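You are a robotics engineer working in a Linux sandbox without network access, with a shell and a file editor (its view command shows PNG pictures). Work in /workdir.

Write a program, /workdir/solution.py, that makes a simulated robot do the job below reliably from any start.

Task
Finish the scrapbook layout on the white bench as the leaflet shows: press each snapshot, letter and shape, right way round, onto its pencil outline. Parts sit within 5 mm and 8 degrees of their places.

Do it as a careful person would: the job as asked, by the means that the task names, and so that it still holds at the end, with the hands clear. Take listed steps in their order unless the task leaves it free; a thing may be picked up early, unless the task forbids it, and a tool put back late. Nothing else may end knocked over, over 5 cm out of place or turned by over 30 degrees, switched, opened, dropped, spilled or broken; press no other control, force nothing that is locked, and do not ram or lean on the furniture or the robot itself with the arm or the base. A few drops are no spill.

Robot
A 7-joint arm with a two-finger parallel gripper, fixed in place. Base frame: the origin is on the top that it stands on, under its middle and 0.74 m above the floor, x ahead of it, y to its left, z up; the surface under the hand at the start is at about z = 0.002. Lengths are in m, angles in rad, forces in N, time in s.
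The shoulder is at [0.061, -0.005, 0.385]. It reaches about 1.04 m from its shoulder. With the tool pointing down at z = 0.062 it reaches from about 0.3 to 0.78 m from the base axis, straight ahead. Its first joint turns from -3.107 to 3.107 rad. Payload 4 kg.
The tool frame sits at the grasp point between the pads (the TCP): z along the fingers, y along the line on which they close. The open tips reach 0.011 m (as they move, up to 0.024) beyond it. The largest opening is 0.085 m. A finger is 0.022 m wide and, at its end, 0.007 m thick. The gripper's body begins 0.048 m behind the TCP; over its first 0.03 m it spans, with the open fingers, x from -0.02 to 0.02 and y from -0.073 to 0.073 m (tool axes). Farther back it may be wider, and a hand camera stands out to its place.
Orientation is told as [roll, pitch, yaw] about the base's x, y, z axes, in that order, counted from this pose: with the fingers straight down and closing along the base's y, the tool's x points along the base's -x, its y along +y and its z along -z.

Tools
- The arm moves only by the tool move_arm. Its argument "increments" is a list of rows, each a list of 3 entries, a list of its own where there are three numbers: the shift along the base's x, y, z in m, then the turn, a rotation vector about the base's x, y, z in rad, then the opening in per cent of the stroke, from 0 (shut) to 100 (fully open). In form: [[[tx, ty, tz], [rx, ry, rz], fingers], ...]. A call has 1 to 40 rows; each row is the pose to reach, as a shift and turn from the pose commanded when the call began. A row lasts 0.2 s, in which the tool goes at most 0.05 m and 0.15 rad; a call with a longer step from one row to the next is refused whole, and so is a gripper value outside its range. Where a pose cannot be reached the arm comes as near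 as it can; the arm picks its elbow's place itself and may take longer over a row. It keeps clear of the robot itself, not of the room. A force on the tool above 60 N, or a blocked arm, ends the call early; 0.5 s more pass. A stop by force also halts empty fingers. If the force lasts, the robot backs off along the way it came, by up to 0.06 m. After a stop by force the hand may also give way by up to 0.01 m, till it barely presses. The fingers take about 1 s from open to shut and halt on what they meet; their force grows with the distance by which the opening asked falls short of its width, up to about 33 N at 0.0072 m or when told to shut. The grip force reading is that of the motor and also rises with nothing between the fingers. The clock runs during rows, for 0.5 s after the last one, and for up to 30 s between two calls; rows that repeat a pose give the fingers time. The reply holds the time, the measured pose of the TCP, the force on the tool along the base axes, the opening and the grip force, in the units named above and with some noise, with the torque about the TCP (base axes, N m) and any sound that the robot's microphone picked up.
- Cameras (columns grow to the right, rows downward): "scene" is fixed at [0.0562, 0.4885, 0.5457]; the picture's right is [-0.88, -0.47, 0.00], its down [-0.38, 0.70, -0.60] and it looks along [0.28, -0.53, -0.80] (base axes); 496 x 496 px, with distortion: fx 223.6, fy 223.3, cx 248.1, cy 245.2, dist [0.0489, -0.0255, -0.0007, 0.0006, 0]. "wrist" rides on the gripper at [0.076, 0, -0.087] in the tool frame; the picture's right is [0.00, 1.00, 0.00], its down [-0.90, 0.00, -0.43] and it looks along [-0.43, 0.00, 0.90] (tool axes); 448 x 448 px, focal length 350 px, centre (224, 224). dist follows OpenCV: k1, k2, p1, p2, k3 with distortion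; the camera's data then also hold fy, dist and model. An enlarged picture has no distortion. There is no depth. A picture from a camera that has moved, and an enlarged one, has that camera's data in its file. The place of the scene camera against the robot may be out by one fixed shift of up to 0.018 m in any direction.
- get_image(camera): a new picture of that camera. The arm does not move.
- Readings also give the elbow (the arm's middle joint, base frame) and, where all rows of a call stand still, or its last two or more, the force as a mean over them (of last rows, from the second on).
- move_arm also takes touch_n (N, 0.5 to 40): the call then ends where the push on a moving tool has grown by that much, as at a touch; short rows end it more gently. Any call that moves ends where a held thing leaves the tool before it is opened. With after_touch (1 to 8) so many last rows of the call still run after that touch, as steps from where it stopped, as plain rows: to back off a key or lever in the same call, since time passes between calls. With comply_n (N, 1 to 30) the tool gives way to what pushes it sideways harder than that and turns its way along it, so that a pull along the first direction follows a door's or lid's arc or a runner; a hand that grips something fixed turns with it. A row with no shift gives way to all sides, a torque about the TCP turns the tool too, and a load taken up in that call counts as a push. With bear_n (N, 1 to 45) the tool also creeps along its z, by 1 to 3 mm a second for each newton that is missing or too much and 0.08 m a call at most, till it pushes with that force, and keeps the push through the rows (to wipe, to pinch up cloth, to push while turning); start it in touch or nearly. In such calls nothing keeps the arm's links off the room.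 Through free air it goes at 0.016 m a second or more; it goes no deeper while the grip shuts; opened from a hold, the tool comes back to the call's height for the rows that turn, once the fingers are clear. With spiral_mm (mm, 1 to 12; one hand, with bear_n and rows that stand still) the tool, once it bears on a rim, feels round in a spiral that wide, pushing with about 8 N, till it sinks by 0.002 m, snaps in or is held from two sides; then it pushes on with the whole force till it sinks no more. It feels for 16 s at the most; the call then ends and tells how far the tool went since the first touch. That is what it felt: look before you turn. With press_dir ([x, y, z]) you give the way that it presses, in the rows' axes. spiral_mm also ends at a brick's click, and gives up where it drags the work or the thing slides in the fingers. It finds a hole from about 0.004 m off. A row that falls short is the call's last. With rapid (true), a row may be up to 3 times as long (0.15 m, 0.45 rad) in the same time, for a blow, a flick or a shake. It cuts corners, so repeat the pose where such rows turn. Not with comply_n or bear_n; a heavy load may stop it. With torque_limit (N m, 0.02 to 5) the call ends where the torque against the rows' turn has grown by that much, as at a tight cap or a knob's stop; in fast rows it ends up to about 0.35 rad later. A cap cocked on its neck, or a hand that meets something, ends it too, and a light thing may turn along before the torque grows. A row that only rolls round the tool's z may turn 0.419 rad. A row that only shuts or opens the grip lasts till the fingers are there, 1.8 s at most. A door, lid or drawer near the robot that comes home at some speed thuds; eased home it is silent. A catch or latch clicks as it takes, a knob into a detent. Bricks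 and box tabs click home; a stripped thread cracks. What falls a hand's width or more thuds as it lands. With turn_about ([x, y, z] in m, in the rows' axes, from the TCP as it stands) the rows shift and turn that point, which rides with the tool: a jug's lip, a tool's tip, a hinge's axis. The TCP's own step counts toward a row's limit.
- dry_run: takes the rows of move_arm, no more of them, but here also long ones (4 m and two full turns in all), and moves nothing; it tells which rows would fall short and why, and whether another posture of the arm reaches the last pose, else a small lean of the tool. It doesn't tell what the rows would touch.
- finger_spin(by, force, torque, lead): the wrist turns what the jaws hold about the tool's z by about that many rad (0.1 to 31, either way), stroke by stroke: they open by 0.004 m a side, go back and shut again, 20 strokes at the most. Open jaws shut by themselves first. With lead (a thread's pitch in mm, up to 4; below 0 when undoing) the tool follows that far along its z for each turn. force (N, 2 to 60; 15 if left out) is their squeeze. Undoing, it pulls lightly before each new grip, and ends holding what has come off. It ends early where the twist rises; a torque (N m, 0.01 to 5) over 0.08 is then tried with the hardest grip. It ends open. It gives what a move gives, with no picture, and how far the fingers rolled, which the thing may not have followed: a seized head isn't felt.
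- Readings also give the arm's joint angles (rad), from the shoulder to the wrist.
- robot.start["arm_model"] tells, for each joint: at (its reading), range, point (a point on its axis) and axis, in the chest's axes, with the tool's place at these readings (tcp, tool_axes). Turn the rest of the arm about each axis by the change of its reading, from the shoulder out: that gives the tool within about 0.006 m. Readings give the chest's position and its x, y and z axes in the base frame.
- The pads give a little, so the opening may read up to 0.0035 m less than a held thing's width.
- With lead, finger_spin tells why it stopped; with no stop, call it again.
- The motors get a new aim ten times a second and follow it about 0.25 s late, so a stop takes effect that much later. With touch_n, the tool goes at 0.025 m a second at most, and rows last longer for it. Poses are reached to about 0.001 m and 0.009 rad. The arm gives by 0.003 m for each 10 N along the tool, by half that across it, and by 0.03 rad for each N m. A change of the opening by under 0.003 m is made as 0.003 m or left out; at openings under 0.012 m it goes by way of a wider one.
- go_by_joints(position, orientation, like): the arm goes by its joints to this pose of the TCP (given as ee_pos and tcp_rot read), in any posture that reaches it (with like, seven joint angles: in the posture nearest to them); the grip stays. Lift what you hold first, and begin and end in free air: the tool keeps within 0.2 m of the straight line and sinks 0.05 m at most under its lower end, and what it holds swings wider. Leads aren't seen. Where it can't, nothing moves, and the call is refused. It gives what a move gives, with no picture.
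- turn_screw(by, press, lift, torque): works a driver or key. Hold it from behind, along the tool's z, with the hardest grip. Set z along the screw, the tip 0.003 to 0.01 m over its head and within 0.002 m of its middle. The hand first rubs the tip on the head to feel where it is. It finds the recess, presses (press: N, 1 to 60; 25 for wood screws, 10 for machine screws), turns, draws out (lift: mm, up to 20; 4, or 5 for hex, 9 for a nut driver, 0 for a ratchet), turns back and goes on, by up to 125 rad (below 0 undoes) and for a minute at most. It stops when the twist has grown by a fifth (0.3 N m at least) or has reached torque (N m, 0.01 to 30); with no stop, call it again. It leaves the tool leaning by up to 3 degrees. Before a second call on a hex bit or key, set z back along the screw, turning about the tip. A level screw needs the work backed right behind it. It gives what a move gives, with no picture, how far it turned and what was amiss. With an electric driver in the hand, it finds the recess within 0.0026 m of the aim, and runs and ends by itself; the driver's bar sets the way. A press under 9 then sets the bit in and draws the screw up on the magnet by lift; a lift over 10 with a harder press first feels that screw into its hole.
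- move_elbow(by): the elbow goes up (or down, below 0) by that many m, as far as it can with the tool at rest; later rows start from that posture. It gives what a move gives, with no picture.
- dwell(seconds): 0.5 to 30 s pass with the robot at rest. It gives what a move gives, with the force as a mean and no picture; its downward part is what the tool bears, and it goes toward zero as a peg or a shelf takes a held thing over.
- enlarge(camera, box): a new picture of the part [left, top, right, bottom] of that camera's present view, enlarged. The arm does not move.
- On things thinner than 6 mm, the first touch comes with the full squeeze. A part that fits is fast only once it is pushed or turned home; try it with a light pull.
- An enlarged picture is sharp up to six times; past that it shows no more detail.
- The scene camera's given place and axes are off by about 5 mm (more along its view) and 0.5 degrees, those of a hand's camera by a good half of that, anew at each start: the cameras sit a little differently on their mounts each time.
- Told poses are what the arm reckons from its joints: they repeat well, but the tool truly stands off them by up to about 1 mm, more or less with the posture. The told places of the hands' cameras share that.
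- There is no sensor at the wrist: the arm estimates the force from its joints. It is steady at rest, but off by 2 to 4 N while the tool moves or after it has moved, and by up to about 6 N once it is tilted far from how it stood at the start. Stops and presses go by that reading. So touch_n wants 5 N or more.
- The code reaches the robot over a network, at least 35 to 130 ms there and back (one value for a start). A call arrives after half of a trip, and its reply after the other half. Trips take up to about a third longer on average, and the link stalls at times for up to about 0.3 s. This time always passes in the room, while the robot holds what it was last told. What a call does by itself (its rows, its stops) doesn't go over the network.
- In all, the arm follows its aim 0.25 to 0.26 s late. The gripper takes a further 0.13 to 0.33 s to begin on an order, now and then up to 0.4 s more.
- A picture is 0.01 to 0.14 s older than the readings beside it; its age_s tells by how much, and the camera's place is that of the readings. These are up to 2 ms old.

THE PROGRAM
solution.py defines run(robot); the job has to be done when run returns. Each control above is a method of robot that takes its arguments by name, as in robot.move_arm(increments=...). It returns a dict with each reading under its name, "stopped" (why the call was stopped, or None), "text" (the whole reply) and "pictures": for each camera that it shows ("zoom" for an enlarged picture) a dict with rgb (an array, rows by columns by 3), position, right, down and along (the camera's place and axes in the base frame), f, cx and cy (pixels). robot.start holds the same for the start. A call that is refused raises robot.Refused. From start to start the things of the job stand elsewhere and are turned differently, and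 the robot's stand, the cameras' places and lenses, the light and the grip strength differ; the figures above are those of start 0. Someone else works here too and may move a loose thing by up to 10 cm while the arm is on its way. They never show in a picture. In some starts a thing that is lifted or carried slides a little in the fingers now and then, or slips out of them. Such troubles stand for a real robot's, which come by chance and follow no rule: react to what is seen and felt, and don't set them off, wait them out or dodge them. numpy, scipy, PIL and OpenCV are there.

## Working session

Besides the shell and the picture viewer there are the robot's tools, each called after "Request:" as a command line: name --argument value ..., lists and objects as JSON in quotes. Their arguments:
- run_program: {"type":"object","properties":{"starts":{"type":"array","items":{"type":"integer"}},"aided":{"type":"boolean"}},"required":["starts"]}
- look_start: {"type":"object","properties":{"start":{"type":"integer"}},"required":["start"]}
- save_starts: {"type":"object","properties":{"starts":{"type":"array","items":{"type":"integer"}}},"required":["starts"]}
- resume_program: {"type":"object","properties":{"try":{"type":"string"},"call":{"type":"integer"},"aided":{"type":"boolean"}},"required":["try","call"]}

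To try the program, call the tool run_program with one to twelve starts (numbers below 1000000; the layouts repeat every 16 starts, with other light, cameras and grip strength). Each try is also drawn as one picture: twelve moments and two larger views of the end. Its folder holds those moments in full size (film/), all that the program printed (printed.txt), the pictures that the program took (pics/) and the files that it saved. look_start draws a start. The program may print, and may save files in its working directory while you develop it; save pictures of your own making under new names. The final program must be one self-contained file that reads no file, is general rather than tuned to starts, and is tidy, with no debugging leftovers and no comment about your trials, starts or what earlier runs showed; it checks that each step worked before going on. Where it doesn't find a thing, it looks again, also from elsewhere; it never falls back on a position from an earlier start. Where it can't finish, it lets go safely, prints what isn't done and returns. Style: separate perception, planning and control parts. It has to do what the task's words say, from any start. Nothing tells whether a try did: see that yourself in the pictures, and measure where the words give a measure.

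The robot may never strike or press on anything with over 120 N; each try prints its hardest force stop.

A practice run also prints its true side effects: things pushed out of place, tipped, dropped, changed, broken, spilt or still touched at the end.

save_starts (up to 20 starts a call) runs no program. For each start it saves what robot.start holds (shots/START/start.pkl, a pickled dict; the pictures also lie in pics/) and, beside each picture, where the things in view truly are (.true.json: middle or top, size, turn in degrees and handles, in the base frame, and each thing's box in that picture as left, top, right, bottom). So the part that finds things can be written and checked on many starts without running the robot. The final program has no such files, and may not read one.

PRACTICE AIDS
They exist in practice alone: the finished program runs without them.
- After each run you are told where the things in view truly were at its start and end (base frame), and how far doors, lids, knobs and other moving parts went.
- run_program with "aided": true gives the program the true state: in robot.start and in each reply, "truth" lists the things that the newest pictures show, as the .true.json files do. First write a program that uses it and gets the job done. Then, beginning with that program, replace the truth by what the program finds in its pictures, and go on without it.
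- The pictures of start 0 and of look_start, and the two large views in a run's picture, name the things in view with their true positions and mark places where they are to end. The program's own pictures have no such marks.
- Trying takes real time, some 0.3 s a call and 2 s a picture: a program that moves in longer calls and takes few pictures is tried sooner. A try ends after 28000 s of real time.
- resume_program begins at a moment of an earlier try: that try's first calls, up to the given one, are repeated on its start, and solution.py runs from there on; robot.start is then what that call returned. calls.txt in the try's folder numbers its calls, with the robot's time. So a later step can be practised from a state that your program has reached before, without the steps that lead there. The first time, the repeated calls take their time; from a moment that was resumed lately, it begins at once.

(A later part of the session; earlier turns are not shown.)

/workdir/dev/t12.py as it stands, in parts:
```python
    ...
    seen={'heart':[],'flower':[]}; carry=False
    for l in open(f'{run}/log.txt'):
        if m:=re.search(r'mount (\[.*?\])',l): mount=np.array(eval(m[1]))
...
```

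```bash
cd /workdir && grep -H -B1 -A1 "^  #.*held thing left" runs/01[016]_*/log.txt runs/02[234]_*/log.txt 2>/dev/null | grep "#" | sed -E 's/ q \[.*el [0-9.]+//; s/runs\///; s/\/log.txt//; s/; the commanded.*//; s/\[[^]]*\] F/F/; s/ +/ /g' | cut -c1-150 | head -48
```

```text
010_start1- #298 t422.7 n4 [0.3963, 0.4642, 0.0549] F [0.4, -0.1, 0.5] w 0.0375 2.7 T
010_start1: #299 t426.2 n18 [0.2324, 0.15, 0.0558] F [3.0, -0.1, 1.9] w 0.0363 0.1 stopped in row 15: the held thing left the tool
010_start1- #300 t427.2 n2 [0.2321, 0.1499, 0.0581] F [2.0, -1.0, 2.6] w 0.0363 0.1 T
010_start1: #341 t479.3 n4 [0.24, 0.5339, 0.0555] F [1.0, -0.5, 2.0] w 0.0369 0.1 stopped in row 4: the held thing left the tool
010_start1- #342 t480.2 n2 [0.2401, 0.5341, 0.0577] F [0.8, 0.2, 2.0] w 0.0369 0.0 T
010_start1- #356 t503.7 n4 [0.238, 0.5341, 0.0548] F [1.4, 0.5, 0.6] w 0.0372 3.2 T
010_start1: #357 t506.1 n17 [0.2194, 0.3107, 0.0547] F [-0.4, 0.6, 1.3] w 0.0363 0.0 stopped in row 10: the held thing left the tool
010_start1- #358 t507.0 n2 [0.2191, 0.3109, 0.0588] F [1.8, -0.5, 1.0] w 0.0363 0.0 T
010_start9: #297 t411.1 n3 [0.3957, 0.3046, 0.0528] F [-0.4, -0.9, -1.5] w 0.0367 0.1 stopped in row 2: the held thing left the tool
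010_start9- #298 t412.1 n2 [0.3951, 0.3046, 0.0569] F [-0.9, -0.8, -1.1] w 0.0372 0.0 T
010_start9: #406 t582.2 n4 [0.2441, 0.3103, 0.0509] F [-1.4, 0.3, -1.3] w 0.0408 0.1 stopped in row 3: the held thing left the tool
010_start9- #407 t583.2 n2 [0.2443, 0.3104, 0.0549] F [-1.2, -0.9, -1.2] w 0.0408 0.1 T
011_start1- #122 t169.3 n3 [0.39, -0.1112, 0.0506] F [1.0, 1.0, -0.1] w 0.0561 17.2 T
011_start1: #123 t171.8 n17 [0.3387, 0.1251, 0.0496] F [2.4, -1.3, 0.2] w 0.0513 0.2 stopped in row 11: the held thing left the tool
011_start1- #124 t173.0 n3 [0.3385, 0.1254, 0.0496] F [2.7, -0.8, 0.1] w 0.0513 0.0 T
011_start2- #96 t141.9 n3 [0.2731, -0.0651, 0.0514] F [0.7, 0.8, -1.5] w 0.0559 18.2 T
011_start2: #97 t143.3 n11 [0.2919, 0.0419, 0.0511] F [1.0, 0.0, -0.3] w 0.0517 0.0 stopped in row 5: the held thing left the tool
011_start2- #98 t144.5 n3 [0.292, 0.042, 0.0511] F [1.2, -0.4, -0.5] w 0.0517 0.0 T
011_start3: #243 t324.8 n4 [0.4968, -0.0844, 0.0528] F [-0.9, 0.8, 0.5] w 0.0271 0.1 stopped in row 4: the held thing left the tool
011_start3- #244 t326.0 n3 [0.4968, -0.0844, 0.0528] F [-0.7, 0.6, 0.5] w 0.0352 0.1 T
011_start3- #410 t542.8 n4 [0.6439, 0.0837, 0.0545] F [0.4, 1.4, 1.3] w 0.0373 3.0 T
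011_start3: #411 t545.4 n18 [0.4099, 0.0131, 0.0554] F [-1.3, 0.5, 0.3] w 0.0352 0.1 stopped in row 11: the held thing left the tool
011_start3- #412 t546.5 n3 [0.4099, 0.0132, 0.0554] F [-1.6, 0.1, 0.3] w 0.0352 0.0 T
011_start4- #95 t147.2 n4 [0.2721, -0.1147, 0.0512] F [1.9, 0.1, -1.4] w 0.0561 18.9 T
011_start4: #96 t149.1 n11 [0.2965, 0.0394, 0.0506] F [0.4, -0.6, -1.7] w 0.0513 0.1 stopped in row 7: the held thing left the tool
011_start4- #97 t150.3 n3 [0.2965, 0.0395, 0.0506] F [1.5, -0.2, -1.0] w 0.0513 0.1 T
011_start5- #237 t317.9 n6T [0.3186, 0.4105, 0.0309] F [1.2, 1.2, 2.1] w 0.0524 0.0 T
011_start5: #238 t320.3 n3 [0.3183, 0.4115, 0.031] F [0.5, 0.5, 3.0] w 0.0376 9.5 stopped in row 3: the held thing left the tool
011_start5- #239 t321.5 n3 [0.3182, 0.4116, 0.031] F [1.1, 0.6, 1.7] w 0.0364 3.9 T
011_start6- #182 t268.7 n3 [0.3187, 0.4821, 0.0314] F [-1.7, 0.4, 4.3] w 0.0316 16.9 T
011_start6: #183 t269.3 n3 [0.318, 0.4822, 0.0308] F [-0.2, 1.2, 0.8] w 0.0384 0.9 stopped in row 2: the held thing left the tool
011_start6- #184 t270.5 n3 [0.3181, 0.4823, 0.0309] F [-0.1, 1.2, 0.9] w 0.0356 5.4 T
011_start6- #212 t305.6 n3 [0.2406, 0.3451, 0.0304] F [1.1, -1.0, 3.0] w 0.0368 2.5 T
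011_start6: #213 t306.7 n3 [0.2408, 0.3453, 0.0295] F [0.9, 0.6, 1.1] w 0.0388 8.9 stopped in row 3: the held thing left the tool
011_start6: #214 t308.3 n3 [0.2405, 0.3453, 0.03] F [0.9, 0.2, 0.1] w 0.0388 7.5 stopped in row 3: the held thing left the tool
011_start6- #255 t357.1 n5T [0.4115, 0.1917, 0.0269] F [0.2, 0.8, 0.9] w 0.0524 0.0 T
011_start6: #256 t359.3 n3 [0.4115, 0.1918, 0.0274] F [0.2, 0.8, 1.1] w 0.0388 9.1 stopped in row 3: the held thing left the tool
011_start6- #257 t360.5 n3 [0.4115, 0.1918, 0.0274] F [0.1, 0.8, 1.3] w 0.0364 3.4 T
011_start6- #337 t452.3 n6T [0.3186, 0.3387, 0.0311] F [1.0, 2.5, 1.2] w 0.0524 0.0 T
011_start6: #338 t454.4 n3 [0.3186, 0.3386, 0.0312] F [0.9, 2.5, 1.4] w 0.0432 0.8 stopped in row 3: the held thing left the tool
011_start6- #339 t455.6 n3 [0.3186, 0.3387, 0.0312] F [0.9, 2.5, 1.5] w 0.036 4.0 T
011_start6- #462 t634.8 n6T [0.3969, 0.3448, 0.0313] F [0.8, 0.8, 1.5] w 0.0524 0.1 ['hardest press of base, trunk or arm so far: 89 N', 'stops so far
011_start6: #463 t637.0 n3 [0.3964, 0.3447, 0.0318] F [0.5, 0.8, 1.2] w 0.036 3.0 stopped in row 3: the held thing left the tool
011_start6- #464 t638.1 n3 [0.3964, 0.3446, 0.0318] F [0.3, 0.7, 1.2] w 0.036 2.1 ['hardest press of base, trunk or arm so far: 89 N', 'stops so far: 
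016_start1- #404 t553.8 n3 [0.3959, 0.4646, 0.0343] F [1.5, -0.3, 2.5] w 0.0357 0.8 T
016_start1: #405 t554.4 n3 [0.3959, 0.4646, 0.0342] F [1.5, -0.3, 2.7] w 0.0363 3.8 stopped in row 1: the held thing left the tool
016_start1- #406 t555.5 n3 [0.3959, 0.4645, 0.0342] F [1.5, -0.3, 2.6] w 0.0363 3.1 T
016_start2- #431 t608.5 n6T [0.3952, 0.3945, 0.0312] F [1.0, 0.5, 1.6] w 0.0524 0.1 T
```

```bash
cd /workdir && ls && wc -l src/*.py && cat build.sh && cat src/e_job.py
```

```text
build.sh
dev
old
pics
runs
shots
solution.py
src
start0
v
  273 src/a_shapes.py
  234 src/b_perception.py
  429 src/c_planning.py
  166 src/d_control.py
  468 src/e_job.py
 1570 total
#!/bin/sh
cd /workdir
cat src/a_shapes.py src/b_perception.py src/c_planning.py src/d_control.py src/e_job.py > solution.py
[ "$1" = dev ] && cat dev/log.py >> solution.py
python3 -m py_compile solution.py && rm -rf __pycache__ && wc -l solution.py


# ======================================================================================
# The job
# ======================================================================================

GOOD = (2.5 * MM, 3 * MM, np.radians(4))        # a part that is off by more than this is laid again
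ALLOWED = (4 * MM, 3 * MM, np.radians(6.5))     # the task's limits, less the doubt of the measurement
UNMOVED = (6 * MM, 3 * MM, np.radians(9))       # a part that is further than this from its last pose is looked for
ATTEMPTS = 8                                    # for each part
TOUCH_FORCE, PRESS_FORCE = 5.0, 8.0             # N
HANGING_ROOM = 0.05                             # under the fingertips, for a part that hangs from them
OVERVIEW = 0.38                                 # the camera's distance when it looks for things

# Points of the sheet's plane to look at: the mat on either side and the sheet, then all round.
STATIONS = [(-0.28, 0), (0.28, 0), (0, 0)] + list(itertools.product((-0.4, -0.2, 0, 0.2, 0.36), (-0.1, 0.1)))


class Job:
    def __init__(self, robot):
        self.arm = Arm(robot)
        self.cameras = Cameras(robot, self.arm)
        self.bench = Bench(self.arm.linkage, robot.start["pictures"]["scene"]["position"])
        self.sheet_height = None
        self.pressed = set()
        self.failed_holds = []
        self.tried_pushes = []

    def run(self):
        """Work through the leaflet's steps, checking all that is laid after each."""
        self.retry("finding the sheet", self.find_sheet)
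        self.retry("finding the parts", lambda: self.survey(PARTS))
        self.bench.note_blocks()
        due = []
        for step in STEPS:
            due += step
            for _ in range(3):
                for part in self.unfinished(due):
                    self.retry(f"laying the {part.name}", lambda: self.lay(part))
                self.retry("checking the sheet", lambda: self.review(due))
                if not self.unfinished(due):
                    break
            else:
                raise Setback("parts keep leaving their outlines")

    def retry(self, what, action):
        """Try a step until it works.  After meeting something unknown, or failing twice, look at all parts anew."""
        in_doubt = False
        for attempt in range(ATTEMPTS):
            try:
                if in_doubt and self.bench.poses:
                    self.survey(PARTS)
                return action()
            except Setback as setback:
                print(f"While {what}: {setback}")
                self.let_go()
                in_doubt = attempt > 0 or isinstance(setback, Obstacle)
        raise Setback(f"{what} failed")

    def is_on_outline(self, part, limits):
        pose = self.bench.poses.get(part)
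        return pose is not None and is_near(pose, self.bench.goal(part), limits)

    def unfinished(self, parts):
        return [part for part in parts if part not in self.pressed or not self.is_on_outline(part, ALLOWED)]

    # ---------------------------------------------------------------- moving about

    def travel(self, hand, opening=None):
        """Take the empty hand to a pose.  Long ways go by the joints, which keeps the arm's posture sound."""
        arm = self.arm
        if (abs(hand - arm.hand) > [0.08, 0.08, 0.3, 0.3, 0.25]).any():
            self.rise(SWING_HEIGHT)
            high = lifted(hand, self.shortfall(hand, SWING_HEIGHT))
            arm.swing(self.bench.swings(arm.posture, arm.hand, high))
        arm.follow(self.bench.route(arm.hand, hand), opening=opening)

    def look_at(self, point, distance, **unlike):
        """A picture of a point, from as near to the best place for it as the arm gets."""
        with contextlib.suppress(OutOfReach):
            self.travel(self.bench.viewpoint(point, distance, self.arm.hand, **unlike), STROKE)
        return self.cameras.hand()

    def shortfall(self, hand, height):
        """How far a hand has to rise for its fingertips to be at a height over the bench."""
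        return max(0.0, self.bench.floor(hand) + height - on_hand(hand, lowest_corner(0, hand[4]))[0, 2])

    def rise(self, height=CARRY_HEIGHT):
        """Bring the fingertips straight up, to pass over everything on the bench."""
        shortfall = self.shortfall(self.arm.hand, height)
        if shortfall > MM:
            self.arm.follow([lifted(self.arm.hand, shortfall)], step=0.012)

    def lower_until_touch(self, depth, force=TOUCH_FORCE):
        """Feel the way straight down by at most `depth`; how far the hand went, or None without a touch."""
        start = self.arm.hand
        return start[2] - self.arm.hand[2] if self.arm.feel_towards(lifted(start, -depth), force) else None

    def let_go(self):
        """Set down what the fingers still hold, and free the hand."""
        try:
            if self.arm.holds_firmly():
                self.lower_until_touch(self.arm.tip_height - self.bench.sheet[2] + 3 * MM)
                self.arm.set_fingers(self.arm.width + 2 * FINGER_GAP)
            self.rise()
        except Setback as setback:
            print(f"While freeing the hand: {setback}")

    def shed(self):
        """Pinch until the fingers shut on nothing: a part that clings to one by its edge then falls off."""
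        self.rise(HANGING_ROOM)
        for _ in range(3):
            self.arm.set_fingers(0)
            was_empty = self.arm.width < 2 * MM
            self.arm.set_fingers(STROKE / 2)
            if was_empty:
                return

    def withdraw(self):
        """End with the empty hand high over the sheet."""
        self.let_go()
        if self.bench.sheet is not None:
            try:
                self.travel(self.bench.viewpoint(self.bench.sheet, OVERVIEW, self.arm.hand), STROKE)
            except Setback as setback:
                print(f"While withdrawing: {setback}")

    # ---------------------------------------------------------------- looking

    def find_sheet(self):
        """Find the sheet, feel its height, and calibrate the hand camera on it: from afar, then from close by."""
        bench, cameras = self.bench, self.cameras
        bench.sheet = self.glimpse_sheet()
        overviews = [self.view_sheet()]
        overviews.append(self.view_sheet(other_yaw=self.arm.hand[3]))
        if self.sheet_height is None:
            self.sheet_height = self.feel_sheet()
        views, poses = map(list, zip(*overviews))
        bench.sheet, cameras.mount, _ = calibrate(views, poses, self.sheet_height, cameras.mount)
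        views.append(self.look_at(bench.sheet, 0.21))
        yaw = self.arm.hand[3]
        views += [self.look_at(to_base(bench.sheet, [u, 0]), 0.23, other_yaw=yaw) for u in (-0.09, 0.09)]
        sheet, mount, discord = calibrate(views, [bench.sheet] * len(views), self.sheet_height, cameras.mount)
        if discord > 0.55:
            raise Setback("the pictures of the sheet disagree")
        bench.sheet, cameras.mount = sheet, mount

    def view_sheet(self, **unlike):
        """An overview of the sheet, and its pose there."""
        view = self.look_at(self.bench.sheet, OVERVIEW, **unlike)
        pose = measure_sheet(view, self.bench.sheet, 0.08)
        if pose is None:
            raise Setback("the hand camera does not see the sheet")
        self.bench.sheet = pose
        return view, pose

    def glimpse_sheet(self):
        """The sheet's rough pose, from the scene camera or else from the hand camera high over the bench."""
        if self.bench.sheet is None:
            score, pose = search(self.cameras.scene(), SHEET, np.array([0.3, 0, 0]), 0.55, 8 * MM, count=1)[0]
            if score > 0.6:
                return pose
        self.travel(lifted(self.arm.hand, max(0.0, 0.4 - self.arm.hand[2])))
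        for bearing in (0.3, -0.2, 0.8):
            point = np.append(turned([0.34, 0], bearing), 0.0)
            pose = measure_sheet(self.look_at(point, 0.56), point, 0.25)
            if pose is not None:
                return pose
        raise Setback("the sheet is not to be seen")

    def feel_sheet(self):
        """The sheet's height: that at which the fingertips meet it in two places."""
        heights = []
        for place in itertools.product((0.044, -0.044), (0.05, 0.02)):
            point = to_base(self.bench.sheet, place)
            touch = self.bench.touch_pose(point, self.arm.hand)
            self.travel(lifted(touch, 0.035), opening=0)
            self.arm.set_fingers(0)
            if self.lower_until_touch(0.06) is not None:
                heights.append(point[2] + self.arm.hand[2] - touch[2])
            self.arm.follow([lifted(touch, 0.035)], step=0.012)
            for pair in itertools.combinations(heights, 2):
                if np.ptp(pair) < 1.5 * MM:
                    return np.mean(pair)
        raise Setback("the fingertips do not meet the sheet")

    def survey(self, parts, hints=()):
        """Look for parts all over the bench, first at the points `hints`; those that were not found."""
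        missing = list(parts)
        stations = [to_base(self.bench.sheet, station) for station in STATIONS]
        if hints:
            stations.sort(key=lambda station: np.linalg.norm(station[:2] - hints[0][:2]))
        for point in [*hints, *stations]:
            if missing:
                found = self.find_near(missing, np.append(point[:2], self.bench.sheet[2] + 0.01))
                missing = [part for part in missing if part not in found]
        return missing

    def find_near(self, parts, point):
        """Measure those of the parts that lie round a point, from two sides; the ones that were found."""
        first = self.look_at(point, OVERVIEW)
        rough = {part: self.pick_out(first, part, point) for part in parts}
        rough = {part: glimpse for part, glimpse in rough.items() if glimpse is not None}
        if not rough:
            return []
        middle = np.mean([pose[:3] for _, pose in rough.values()], axis=0)
        second = self.look_at(middle, OVERVIEW, other_camera=first.position)
        found = []
        for part, (close, pose) in rough.items():
            again = self.magnify(second, part, level_pose(pose, pose[3]), 0.015, LOOSE)
            if again is not None and self.bench.note(part, triangulate(part, [(close, pose), again])):
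                found.append(part)
        return found

    def pick_out(self, view, part, point):
        """Search an overview for a part, and confirm it in an enlarged picture."""
        yaw = self.bench.poses.get(part, self.bench.sheet)[3]
        for score, rough in search(view, part, point, 0.19, min(part.radius / 15, 2.5 * MM)):
            if score > 0.5 and self.bench.in_front_of_leaflet(rough):
                glimpse = self.magnify(view, part, level_pose(rough, yaw), 8 * MM, LOOSE)
                if glimpse is not None:
                    return glimpse
        return None

    def magnify(self, view, part, guess, span, free):
        """An enlarged view of a part and its pose there, or None if it is not near the guess."""
        close = self.cameras.enlarged(view, guess, 1.4 * part.radius + span)
        pose = measure_part(close, part, guess, span, free)
        return None if pose is None else (close, pose)

    def locate(self, part, *hints):
        if self.survey([part], hints):
            self.bench.poses.pop(part, None)
            raise Setback(f"the {part.name} is not to be seen")

    def look_round(self, part, *hints):
        """Find a part again after a mishap, and measure the parts round it, which it may have shifted."""
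        self.locate(part, *hints)
        near = self.bench.neighbours(part)
        if near:
            self.find_near(near, self.bench.poses[part][:3])

    def is_unmoved(self, part):
        """Measure a part again from where the hand is; False if it is not about where it was."""
        last = self.bench.poses[part]
        pose = measure_part(self.cameras.hand(), part, last, 0.012, SLIDING)
        if pose is None or not is_near(pose, last, UNMOVED):
            return False
        self.bench.poses[part] = pose
        return True

    def review(self, parts):
        """Look at the whole sheet from above, and again from two sides at any part that does not seem right."""
        bench, doubtful = self.bench, list(parts)
        view = self.look_at(bench.sheet, OVERVIEW)
        sheet = measure_sheet(view, bench.sheet, 0.02)
        if sheet is not None and is_near(sheet, bench.sheet, (3 * MM, 8 * MM, 0.015)):
            doubtful = [part for part in parts if not self.seems_to_lie_at(view, part, outline_pose(sheet, part))]
        else:
            self.find_sheet()
        for part in self.survey(doubtful, [bench.sheet]):
            bench.poses.pop(part, None)

    def seems_to_lie_at(self, view, part, goal):
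        glimpse = self.magnify(view, part, goal, 8 * MM, SLIDING)
        return glimpse is not None and is_near(glimpse[1], goal, ALLOWED)

    # ---------------------------------------------------------------- handling

    def lay(self, part):
        """Bring a part onto its outline and press it there."""
        self.pressed.discard(part)
        if part not in self.bench.poses:
            self.locate(part)
        self.make_way(part)
        for limits in (GOOD, GOOD, ALLOWED):
            if not self.is_on_outline(part, limits):
                self.move(part, self.bench.goal(part))
            if self.is_on_outline(part, limits):
                self.press(part)
            if self.is_on_outline(part, limits):
                self.pressed.add(part)
                return
        raise Setback("it does not stay on its outline")

    def make_way(self, part):
        """Clear a part's outline, and bring the part where one hold reaches both it and the outline."""
        bench = self.bench
        if self.is_on_outline(part, (0.015, 1.0, TURN)) and not bench.lies_flat(part, bench.poses[part]):
            self.put_aside(part)
            self.survey(PARTS, [bench.goal(part)])
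        for other in bench.strays_at_outline(part):
            self.put_aside(other)
        if not self.is_on_outline(part, GOOD):
            self.free(part)
            if not bench.plans(part, bench.goal(part), self.arm.hand):
                self.put_aside(part)

    def put_aside(self, part):
        """Set a part down upright on a free spot of the mat."""
        self.pressed.discard(part)
        self.free(part)
        for spot in self.bench.free_spots(part)[:20]:
            if self.bench.plans(part, spot, self.arm.hand):
                return self.move(part, spot)
        raise Setback(f"there is no way to put the {part.name} aside")

    def free(self, part):
        """If the fingers have no room beside a part, push it into the open."""
        for _ in range(4):
            if not self.bench.is_hemmed_in(part):
                return
            self.push(part)
        raise Setback(f"the {part.name} stays hemmed in")

    def push(self, part):
        """Push a part from its side with the shut fingertips, and look where it and its neighbours lie."""
        arm, pose = self.arm, self.bench.poses[part]
        push = self.bench.push(part, arm.hand, self.tried_pushes)
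        if push is None:
            raise Setback(f"the fingers get at the {part.name} from no side")
        self.tried_pushes.append(push)
        self.travel(lifted(push.first, 0.03), opening=0)
        arm.set_fingers(0)
        self.lower_until_touch(0.03)
        shift = push.last - push.first
        if arm.hand[2] < push.first[2] + 2 * MM:
            arm.feel_towards(arm.hand + shift, TOUCH_FORCE + 3)
            arm.follow([arm.hand - 2 * MM * shift / np.linalg.norm(shift)])
        self.rise()
        self.look_round(part, pose[:2] + shift[:2] / 2)

    def move(self, part, goal):
        """Take a part, set it down at a goal, and look where it lies."""
        plan = self.approach(part, goal)
        source = self.bench.poses[part]
        try:
            self.grasp(part, plan.hold)
            self.carry(part, plan.hold, ending(source, goal, plan))
        except Setback:
            self.failed_holds.append(plan.hold)
            hints = [self.arm.hand, source]
            if self.arm.holds_firmly():
                self.carry(part, plan.hold, source)
                hints.reverse()
            self.shed()
            self.look_round(part, *hints)
            raise
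        self.step_back(part)

    def approach(self, part, goal):
        """Bring the open hand close over a part, in a hold that can be kept up to the goal; that plan."""
        bench = self.bench
        for _ in range(ATTEMPTS):
            expected = bench.poses[part]
            plans = bench.plans(part, goal, self.arm.hand, self.failed_holds)
            if not plans:
                raise Setback(f"the {part.name} lies where no hold reaches both it and its place")
            plan = plans[0]
            look = backed_off(gripping(part, expected, plan.hold), CLOSE_LOOK)
            opening = plan.hold.grip.width + 2 * FINGER_GAP
            self.failed_holds.append(plan.hold)
            self.travel(look, opening)
            if not self.is_unmoved(part):
                self.locate(part, expected)
                if not is_near(bench.poses[part], expected, UNMOVED):
                    self.failed_holds.pop()
                    continue
                self.travel(look, opening)
            path = bench.whole_path(part, goal, plan)
            if bench.strain(path).max() < 4 * MM and self.arm.can_follow(path):
                self.failed_holds.pop()
                return plan
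        raise Setback(f"no hold on the {part.name} can be reached")

    def grasp(self, part, hold):
        """Feel the way down on either side of a part, and close the fingers on it."""
        arm, hand = self.arm, gripping(part, self.bench.poses[part], hold)
        arm.follow([lifted(hand, 0.015 - min(hold.tip, 0))], step=0.02)
        for force in (TOUCH_FORCE + 2, TOUCH_FORCE):
            if not arm.feel_towards(hand, force) or arm.hand[2] < hand[2] + 2 * MM:
                self.close_on(part, hold.grip)
                return self.bench.felt.clear()
        self.bench.note_felt(part, hold.grip, arm.tip_height)
        raise Obstacle("the fingers met something beside it")

    def close_on(self, part, grip):
        """Close the fingers on a part: anew if they jam on it, and further if they do not hold it."""
        squeeze = part.squeeze
        for limit in (part.hardest_grip, part.hardest_grip, np.inf):
            self.arm.set_fingers(grip.width - squeeze)
            if not self.arm.holds_firmly():
                squeeze = part.squeeze + 3.5 * MM
            elif self.arm.grip_force < limit * squeeze / part.squeeze:
                return
            self.arm.set_fingers(grip.width + 2 * FINGER_GAP)
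        raise Setback("the fingers closed on nothing")

    def carry(self, part, hold, goal):
        """Carry the held part low over to a goal, line it up by sight, and set it down by touch."""
        arm, bench = self.arm, self.bench
        source = bench.poses[part]
        up, over = (bench.carrying(part, end, hold) for end in (source, goal))
        self.move_holding([lifted(arm.hand, max(0.0, up[2] - arm.hand[2]))], 0.01)
        self.move_holding(bench.route(arm.hand, over), 0.025)
        drop = over[2] - gripping(part, goal, hold)[2]
        held = measure_part(self.cameras.hand(), squashed(part, hold.grip, arm.width), raised(goal, drop), 0.015, SLIDING)
        if held is not None:
            over = aligned(arm.hand, held, goal)
        tips_under_foot = max(0.0, bench.floor(goal) - (goal[2] - part.thickness + hold.tip))
        self.set_down(lifted(over, tips_under_foot - drop), 3 * MM + part.radius * np.linalg.norm(source[4:]))
        arm.set_fingers(hold.grip.width + 2 * FINGER_GAP)
        bench.poses[part] = goal

    def move_holding(self, path, step):
        self.arm.follow(path, step)
        if not (self.arm.is_gripping or self.arm.holds_firmly()):
            raise Setback("it slipped out of the fingers")

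    def set_down(self, down, leeway):
        """Lower the hand until the part or the fingertips touch, which is to be at most `leeway` over a pose."""
        arm = self.arm
        arm.follow([lifted(down, max(0.018, arm.hand[2] - down[2] - 0.008)), lifted(down, leeway + 6 * MM)], step=0.01)
        for force in (TOUCH_FORCE, TOUCH_FORCE + 3):
            self.lower_until_touch(arm.hand[2] - down[2] + 3 * MM, force)
            if arm.hand[2] < down[2] + leeway:
                return
        raise Obstacle("something lies under it")

    def step_back(self, part):
        """Lift the hand off a part and look at it."""
        look = backed_off(self.arm.hand, CLOSE_LOOK)
        self.arm.follow([lifted(self.arm.hand, 0.015)], step=0.01)
        self.arm.follow([look], step=0.02, opening=part.grips[0].width + 2 * FINGER_GAP)
        if not self.is_unmoved(part):
            self.shed()
            self.look_round(part, self.bench.poses[part])

    def press(self, part):
        """Press the middle of a part down with the shut fingertips."""
        arm = self.arm
        touch = self.bench.touch_pose(self.bench.poses[part], arm.hand)
        self.travel(lifted(touch, 0.025), opening=0)
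        arm.follow([lifted(touch, 0.008)], step=0.01)
        arm.set_fingers(0)
        idle = arm.upward_force
        self.lower_until_touch(0.012)
        for _ in range(5):
            arm.follow([lifted(arm.hand, -1.5 * MM)])
            if arm.upward_force - idle > PRESS_FORCE:
                arm.stay()
                if arm.hand[2] > touch[2] + 3 * MM:
                    self.locate(part, touch)
                else:
                    self.step_back(part)
                return
        raise Setback("the fingertips do not bear on it")


def run(robot):
    job = Job(robot)
    try:
        job.run()
    except Setback as setback:
        print(f"Giving up: {setback}")
    job.withdraw()
    left = job.unfinished(PARTS)
    print("Not done: " + ", ".join(part.name for part in left) if left else "All parts are pressed onto their outlines.")
```

```bash
cd /workdir && cat src/a_shapes.py
```

```text
"""Finish the scrapbook layout: lay and press each part onto its pencil outline.

The file has five parts: what the things look like, perception, planning, control, and the job.
Lengths are in m and angles in rad, except where a drawing is given in mm.

A flat thing's pose is [x, y, z, yaw, tilt_x, tilt_y]: the middle of its face, the direction of its
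u axis (to the right as one reads it; v is up), and a tilt about the base's x and y axes.
The hand's pose is [x, y, z, yaw, lean]: the TCP, a turn about the vertical, and a lean about the
closing axis that raises the camera's side.
"""
import contextlib
import itertools
from collections import namedtuple
from dataclasses import dataclass, field, replace

import cv2
import numpy as np
from scipy.ndimage import gaussian_filter1d, map_coordinates
from scipy.optimize import least_squares
from scipy.spatial.transform import Rotation

MM = 0.001
TURN = 2 * np.pi


class Setback(Exception):
    """A step did not work; the message says what was seen or felt."""


class Obstacle(Setback):
    """The hand met something that was not known to be there."""


class OutOfReach(Setback):
    """The arm came only near a pose."""


def wrapped(angle, period=TURN):
    return (angle + period / 2) % period - period / 2


def turned(points, angle):
    c, s = np.cos(angle), np.sin(angle)
    return np.asarray(points, float) @ np.array([[c, s], [-s, c]])


def level_pose(point, yaw):
    return np.array([*point[:3], yaw, 0.0, 0.0])


def axes_of(pose):
    """A flat thing's u axis, v axis and normal, as columns."""
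    return cv2.Rodrigues(np.append(pose[4:], 0.0))[0] @ cv2.Rodrigues(np.array([0.0, 0.0, pose[3]]))[0]


def to_base(pose, points):
    """Points (u, v) on a flat thing, as (x, y, z) in the base frame."""
    return np.asarray(points) @ axes_of(pose)[:, :2].T + pose[:3]


def to_local(pose, points):
    """Points in the base frame, as (u, v) on a flat thing seen from above."""
    return turned(np.asarray(points)[..., :2] - pose[:2], -pose[3])


def raised(pose, height):
    result = np.array(pose, float)
    result[2] += height
    return result


# ======================================================================================
# What the things look like
# ======================================================================================

def polygon(text):
    return MM * np.array([point.split(",") for point in text.split()], float)


def box(left, bottom, right, top):
    return MM * np.array([[left, bottom], [right, bottom], [right, top], [left, top]], float)


def oval(width, height):
    angles = np.linspace(0, TURN, 40, endpoint=False)
    return MM / 2 * np.column_stack([width * np.cos(angles), height * np.sin(angles)])


def petals(radius):
    """Six round petals of this radius (mm), one of them pointing up."""
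    angles = np.linspace(0, TURN, 96, endpoint=False)
    aside = wrapped(angles - TURN / 4, TURN / 6)
    reach = 14.5 * np.cos(aside) + np.sqrt(radius ** 2 - (14.5 * np.sin(aside)) ** 2)
    return MM * reach[:, None] * np.column_stack([np.cos(angles), np.sin(angles)])


def mirrored(right_half):
    return np.vstack([right_half, right_half[-2:0:-1] * [-1, 1]])


def hull(points, margin):
    """The convex hull of the points, grown by a margin (mm)."""
    cloud = (points[:, None] + oval(2 * margin, 2 * margin)).reshape(-1, 2) / MM
    ring = cv2.approxPolyDP(cv2.convexHull(cloud.astype(np.float32)), 0.1, True)
    return MM * ring[:, 0].astype(float)


def border_points(rings, spacing):
    """Points along the borders of an area (its outer ring, then its holes), and normals out of it."""
    points, normals = [], []
    for index, ring in enumerate(rings):
        anticlockwise = cv2.contourArea((ring / MM).astype(np.float32), oriented=True) > 0
        sign = 1 if anticlockwise == (index == 0) else -1
        for start, side in zip(ring, np.roll(ring, -1, axis=0) - ring):
            length = np.linalg.norm(side)
            count = max(1, round(length / spacing))
            points += [start + side * (k + 0.5) / count for k in range(count)]
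            normals += [sign * np.array([side[1], -side[0]]) / length] * count
    return np.array(points), np.array(normals)


# A tint turns a colour picture into a grey one in which the wanted colour is bright.
def tint(red, green, blue):
    return lambda rgb: rgb @ np.array([red, green, blue], np.float32)


def whiteness(rgb):
    return rgb.min(axis=-1)


YELLOW, RED, BLUE, GREEN = tint(0.5, 0.5, -1), tint(1, -1, 0), tint(-1, 0, 1), tint(0, 1, -1)
LIGHT, DARK = tint(0.5, 0.4, 0.1), tint(-0.5, -0.4, -0.1)

# Within `region`, the area `bright` stands out in the tint.  Both are lists of rings.
Patch = namedtuple("Patch", "tint bright region")
# Places where the tint drops along the normal or, for a drawn line, peaks.  A `wall` of the same colour may lie below.
Edges = namedtuple("Edges", "tint points normals is_line wall")
# The fingers close through `centre`, along the direction `angle`, on this width.
Grip = namedtuple("Grip", "angle centre width penalty")


@dataclass(eq=False)
class Figure:
    """A flat thing as the cameras see it."""
    name: str
    patches: list
    edges: list
    symmetry: int = 1

    @property
    def radius(self):
        return max(np.linalg.norm(ring, axis=1).max() for p in self.patches for ring in p.region)


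@dataclass(eq=False)
class Part(Figure):
    place: np.ndarray = None      # the middle of its pencil outline on the sheet
    outline: np.ndarray = None    # that outline, about its middle
    rim: np.ndarray = None        # the part's own footprint
    thickness: float = 0.007
    block: tuple = (20, 24)       # mm; the size of the block on which it is set out
    squeeze: float = 0.005        # by how much the fingers are told to close beyond its width
    hardest_grip: float = 9.0     # N; foam that takes more at that squeeze is jammed between the pads
    grips: list = field(default_factory=list)


def squashed(part, grip, width):
    """A part as it looks when the fingers have squeezed it to a width."""
    along = turned([1, 0], grip.angle)
    scale = np.eye(2) - max(1 - width / grip.width, 0) * np.outer(along, along)
    patches = [Patch(p.tint, *([ring @ scale for ring in rings] for rings in (p.bright, p.region)))
               for p in part.patches]
    return replace(part, patches=patches, edges=[e._replace(points=e.points @ scale) for e in part.edges])


def edges_of(colour, rings, spacing=1.2 * MM, is_line=False, wall=0.0):
    return Edges(colour, *border_points(rings, spacing), is_line, wall)


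def grip(degrees, u, v, width, penalty=0.0):
    return Grip(np.radians(degrees), MM * np.array([u, v]), MM * width, penalty)


def snapshot(name, colour, u):
    """A photo with a white border, wide at the bottom, in a coloured frame."""
    frame, border, photo = box(-28, -41, 28, 41), box(-23, -35, 23, 35), box(-21.5, -26.2, 21.5, 33.5)
    patches = [Patch(colour, [frame, border], [frame, photo]), Patch(whiteness, [border, photo], [frame])]
    return Part(f"{name} snapshot", patches, [edges_of(whiteness, [border], 2 * MM)],
                place=MM * np.array([u, 0]), outline=box(-29, -42, 29, 42), rim=frame, thickness=0.006,
                block=(36, 60), squeeze=0.0035, hardest_grip=np.inf,
                grips=[grip(0, 0, 0, 56), grip(0, 0, 18, 56, 0.5), grip(0, 0, -18, 56, 0.5)])


def letter(name, place, grip_u, grip_v, *glyph, symmetry=1):
    """A yellow glyph on a dark foam base.  Taken by its top and bottom, it fits between neighbours."""
    base = hull(glyph[0], 2)
    width = np.ptp(base[:, 0]) / MM
    return Part(f"letter {name}", [Patch(YELLOW, list(glyph), [base])], [edges_of(YELLOW, glyph)], symmetry,
                place=MM * np.array(place), outline=hull(glyph[0], 3), rim=base,
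                grips=[grip(90, grip_u, 0, 40), grip(0, 0, grip_v, width, 1.0)])


def shape(name, colour, place, rings, outline, grips, symmetry=1):
    """A foam shape of one colour; further rings are light dots on it."""
    thickness = 0.0065
    edges = [edges_of(colour, rings[:1], wall=thickness)] + [edges_of(YELLOW, [dot]) for dot in rings[1:]]
    return Part(name, [Patch(colour, rings, [hull(rings[0], 3)])], edges, symmetry,
                place=MM * np.array(place), outline=outline, rim=rings[0], thickness=thickness, grips=grips)


SNAPSHOTS = [snapshot("green", GREEN, 88), snapshot("pink", RED, 0), snapshot("teal", BLUE, -88)]

TITLE = [
    letter("P", (11.4, 106.7), -5, 6,
           polygon("-13.4,18 -13.4,9.2 -10.4,9.2 -10.4,-9.2 -13.4,-9.2 -13.4,-18 1.5,-18 1.5,-9.2 -1.1,-9.2 "
                   "-1.1,-5.9 5.7,-5.1 8.1,-4.1 10.6,-2.1 12.1,0.2 13.3,4.1 13.5,7.8 12.7,11.1 9.7,15.1 "
                   "5,17.6 2.3,18"),
           polygon("-1.1,9.1 1.6,9 3.3,7.9 3.8,5.5 2.9,3.9 0.8,3.1 -1.1,3.1")),
    letter("O", (-28.3, 106.7), 0, 0, oval(29, 36), oval(11.8, 17.2), symmetry=2),
    letter("R", (-68.3, 106.7), -4, -5,
           polygon("-14.4,18 -14.4,9.2 -11.5,9.2 -11.5,-9.2 -14.4,-9.2 -14.4,-18 0.1,-18 0.1,-9.2 -2.4,-9.2 "
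                   "-2.4,-4.8 0.5,-5.1 1.8,-6.5 3.7,-18 14.4,-18 14.4,-8.8 11.7,-8.8 10.6,-3.8 9.4,-1.5 "
                   "12.2,2.6 12.9,6.1 12.4,10.7 10.6,14.2 8.1,16.4 4.3,17.9"),
           polygon("-2.4,9.1 0.8,9.1 2.5,8.5 3.4,7.2 3.1,5.1 1,4 -2.4,4")),
    letter("C", (-108.3, 106.7), 0.5, -1,
           polygon("-0.4,18 -3.5,17.3 -6.3,16 -10.8,11.9 -12.4,9.2 -13.8,5.5 -14.5,-1.4 -12.9,-8 -11.1,-11.5 "
                   "-9.3,-13.7 -6.6,-15.8 -4,-17.1 -1.2,-17.8 1.7,-18 6.3,-16.8 9.9,-14.4 13,-10.4 14.4,-6.1 "
                   "6.2,-3.5 4.8,-6.2 2.8,-8 0,-8.5 -1.7,-8 -3.9,-5.9 -5.2,-3 -5.6,0.6 -4.9,4 -2.8,7.2 "
                   "-1.4,8.2 0.6,8.6 3.5,7.8 6,4.9 13.4,4.9 13.4,14.8 8.5,14.8 4.8,17.3")),
]

SUBTITLE = [
    letter("N", (108.3, -106.7), 0, 10,
           polygon("-14.4,18 -14.4,9.2 -12.2,9.2 -12.2,-9.2 -14.4,-9.2 -14.4,-18 -2.2,-18 -2.2,-9.2 -4.4,-9.2 "
                   "-4.4,-0.4 4.7,-18 12.3,-18 12.3,9.2 14.4,9.2 14.4,18 2.2,18 2.2,9.2 4.4,9.2 4.4,0.4 -4.7,18")),
    letter("U", (68.3, -106.7), 0, 12,
           polygon("-14.4,18 -14.4,9.2 -11.9,9.2 -11.8,-5.3 -11,-8.9 -9.6,-12.1 -6.7,-15.6 -3.2,-17.5 0.7,-18 "
                   "5.5,-16.6 9.4,-13 11.6,-7.7 12.2,-3.7 12.2,9.2 14.4,9.2 14.4,18 0.9,18 0.9,9.2 3.8,9.2 "
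                   "3.9,-3.5 3,-7.2 1.8,-8.1 -0.4,-8.3 -2.4,-7.1 -3.4,-3.8 -3.4,9.2 -0.9,9.2 -0.9,18")),
    letter("F", (28.4, -106.7), -4, 9,
           polygon("-12.4,18 -12.4,8.5 -9.5,8.5 -9.5,-9.2 -12.4,-9.2 -12.4,-18 2.4,-18 2.4,-9.2 -0.6,-9.2 "
                   "-0.6,-4.9 5.4,-4.9 5.4,4 12.4,4 12.4,18"),
           box(-0.6, 4.5, 3.6, 8.4)),
]

SHAPES = [
    shape("flower", BLUE, (-89.6, -106.7), [petals(7.5), oval(12, 12)], petals(8.2),
          [grip(0, 0, 0, 40), grip(60, 0, 0, 40, 0.4), grip(120, 0, 0, 40, 0.4)], symmetry=6),
    shape("heart", RED, (99.4, 104.3),
          [mirrored(polygon("0,-15.3 2.3,-12.8 4.1,-11.2 13.6,-4.4 17.8,-0.7 19.6,1.2 21.3,4.1 21.9,7.1 21.3,9.9 "
                            "20,12 16.7,14.1 13.6,15.1 10.1,15.3 6.7,14.7 4.2,13.7 1.7,12 0,10.2"))],
          mirrored(polygon("0,-16.1 2.4,-13.9 6.3,-10.5 14.2,-4.9 17.6,-2 19.9,0.4 21.7,3.2 22.7,7 22.1,9.9 "
                           "20.2,12.8 17.5,14.6 13.9,15.8 9.6,15.9 6,15.3 3.4,14 0,11.5")),
          [grip(0, 0, 7, 44), grip(90, 0, 0, 30.6, 0.6)]),
]

STEPS = [SNAPSHOTS, TITLE, SUBTITLE, SHAPES]    # steps 2 to 5 of the leaflet; step 1 is the sheet
PARTS = [part for step in STEPS for part in step]
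LETTERS = TITLE + SUBTITLE


def layout_sheet():
    """Dark paper with a light band across it and a white card, on a teal mat."""
    paper, band, card = box(-152.4, -152.4, 152.4, 152.4), box(-152.4, -66, 152.4, 66), box(-56.6, -129, -0.6, -85)
    with_mat = box(-180, -152.4, 180, 152.4)
    patches = [Patch(LIGHT, [band, card], [with_mat]), Patch(RED, [paper], [with_mat])]
    edges = [edges_of(LIGHT, [band], 6 * MM), edges_of(LIGHT, [card], 3 * MM)]
    edges += [edges_of(DARK if part in SNAPSHOTS else LIGHT, [part.outline + part.place], 4 * MM, is_line=True)
              for part in PARTS]
    return Figure("layout sheet", patches, edges)


SHEET = layout_sheet()
```

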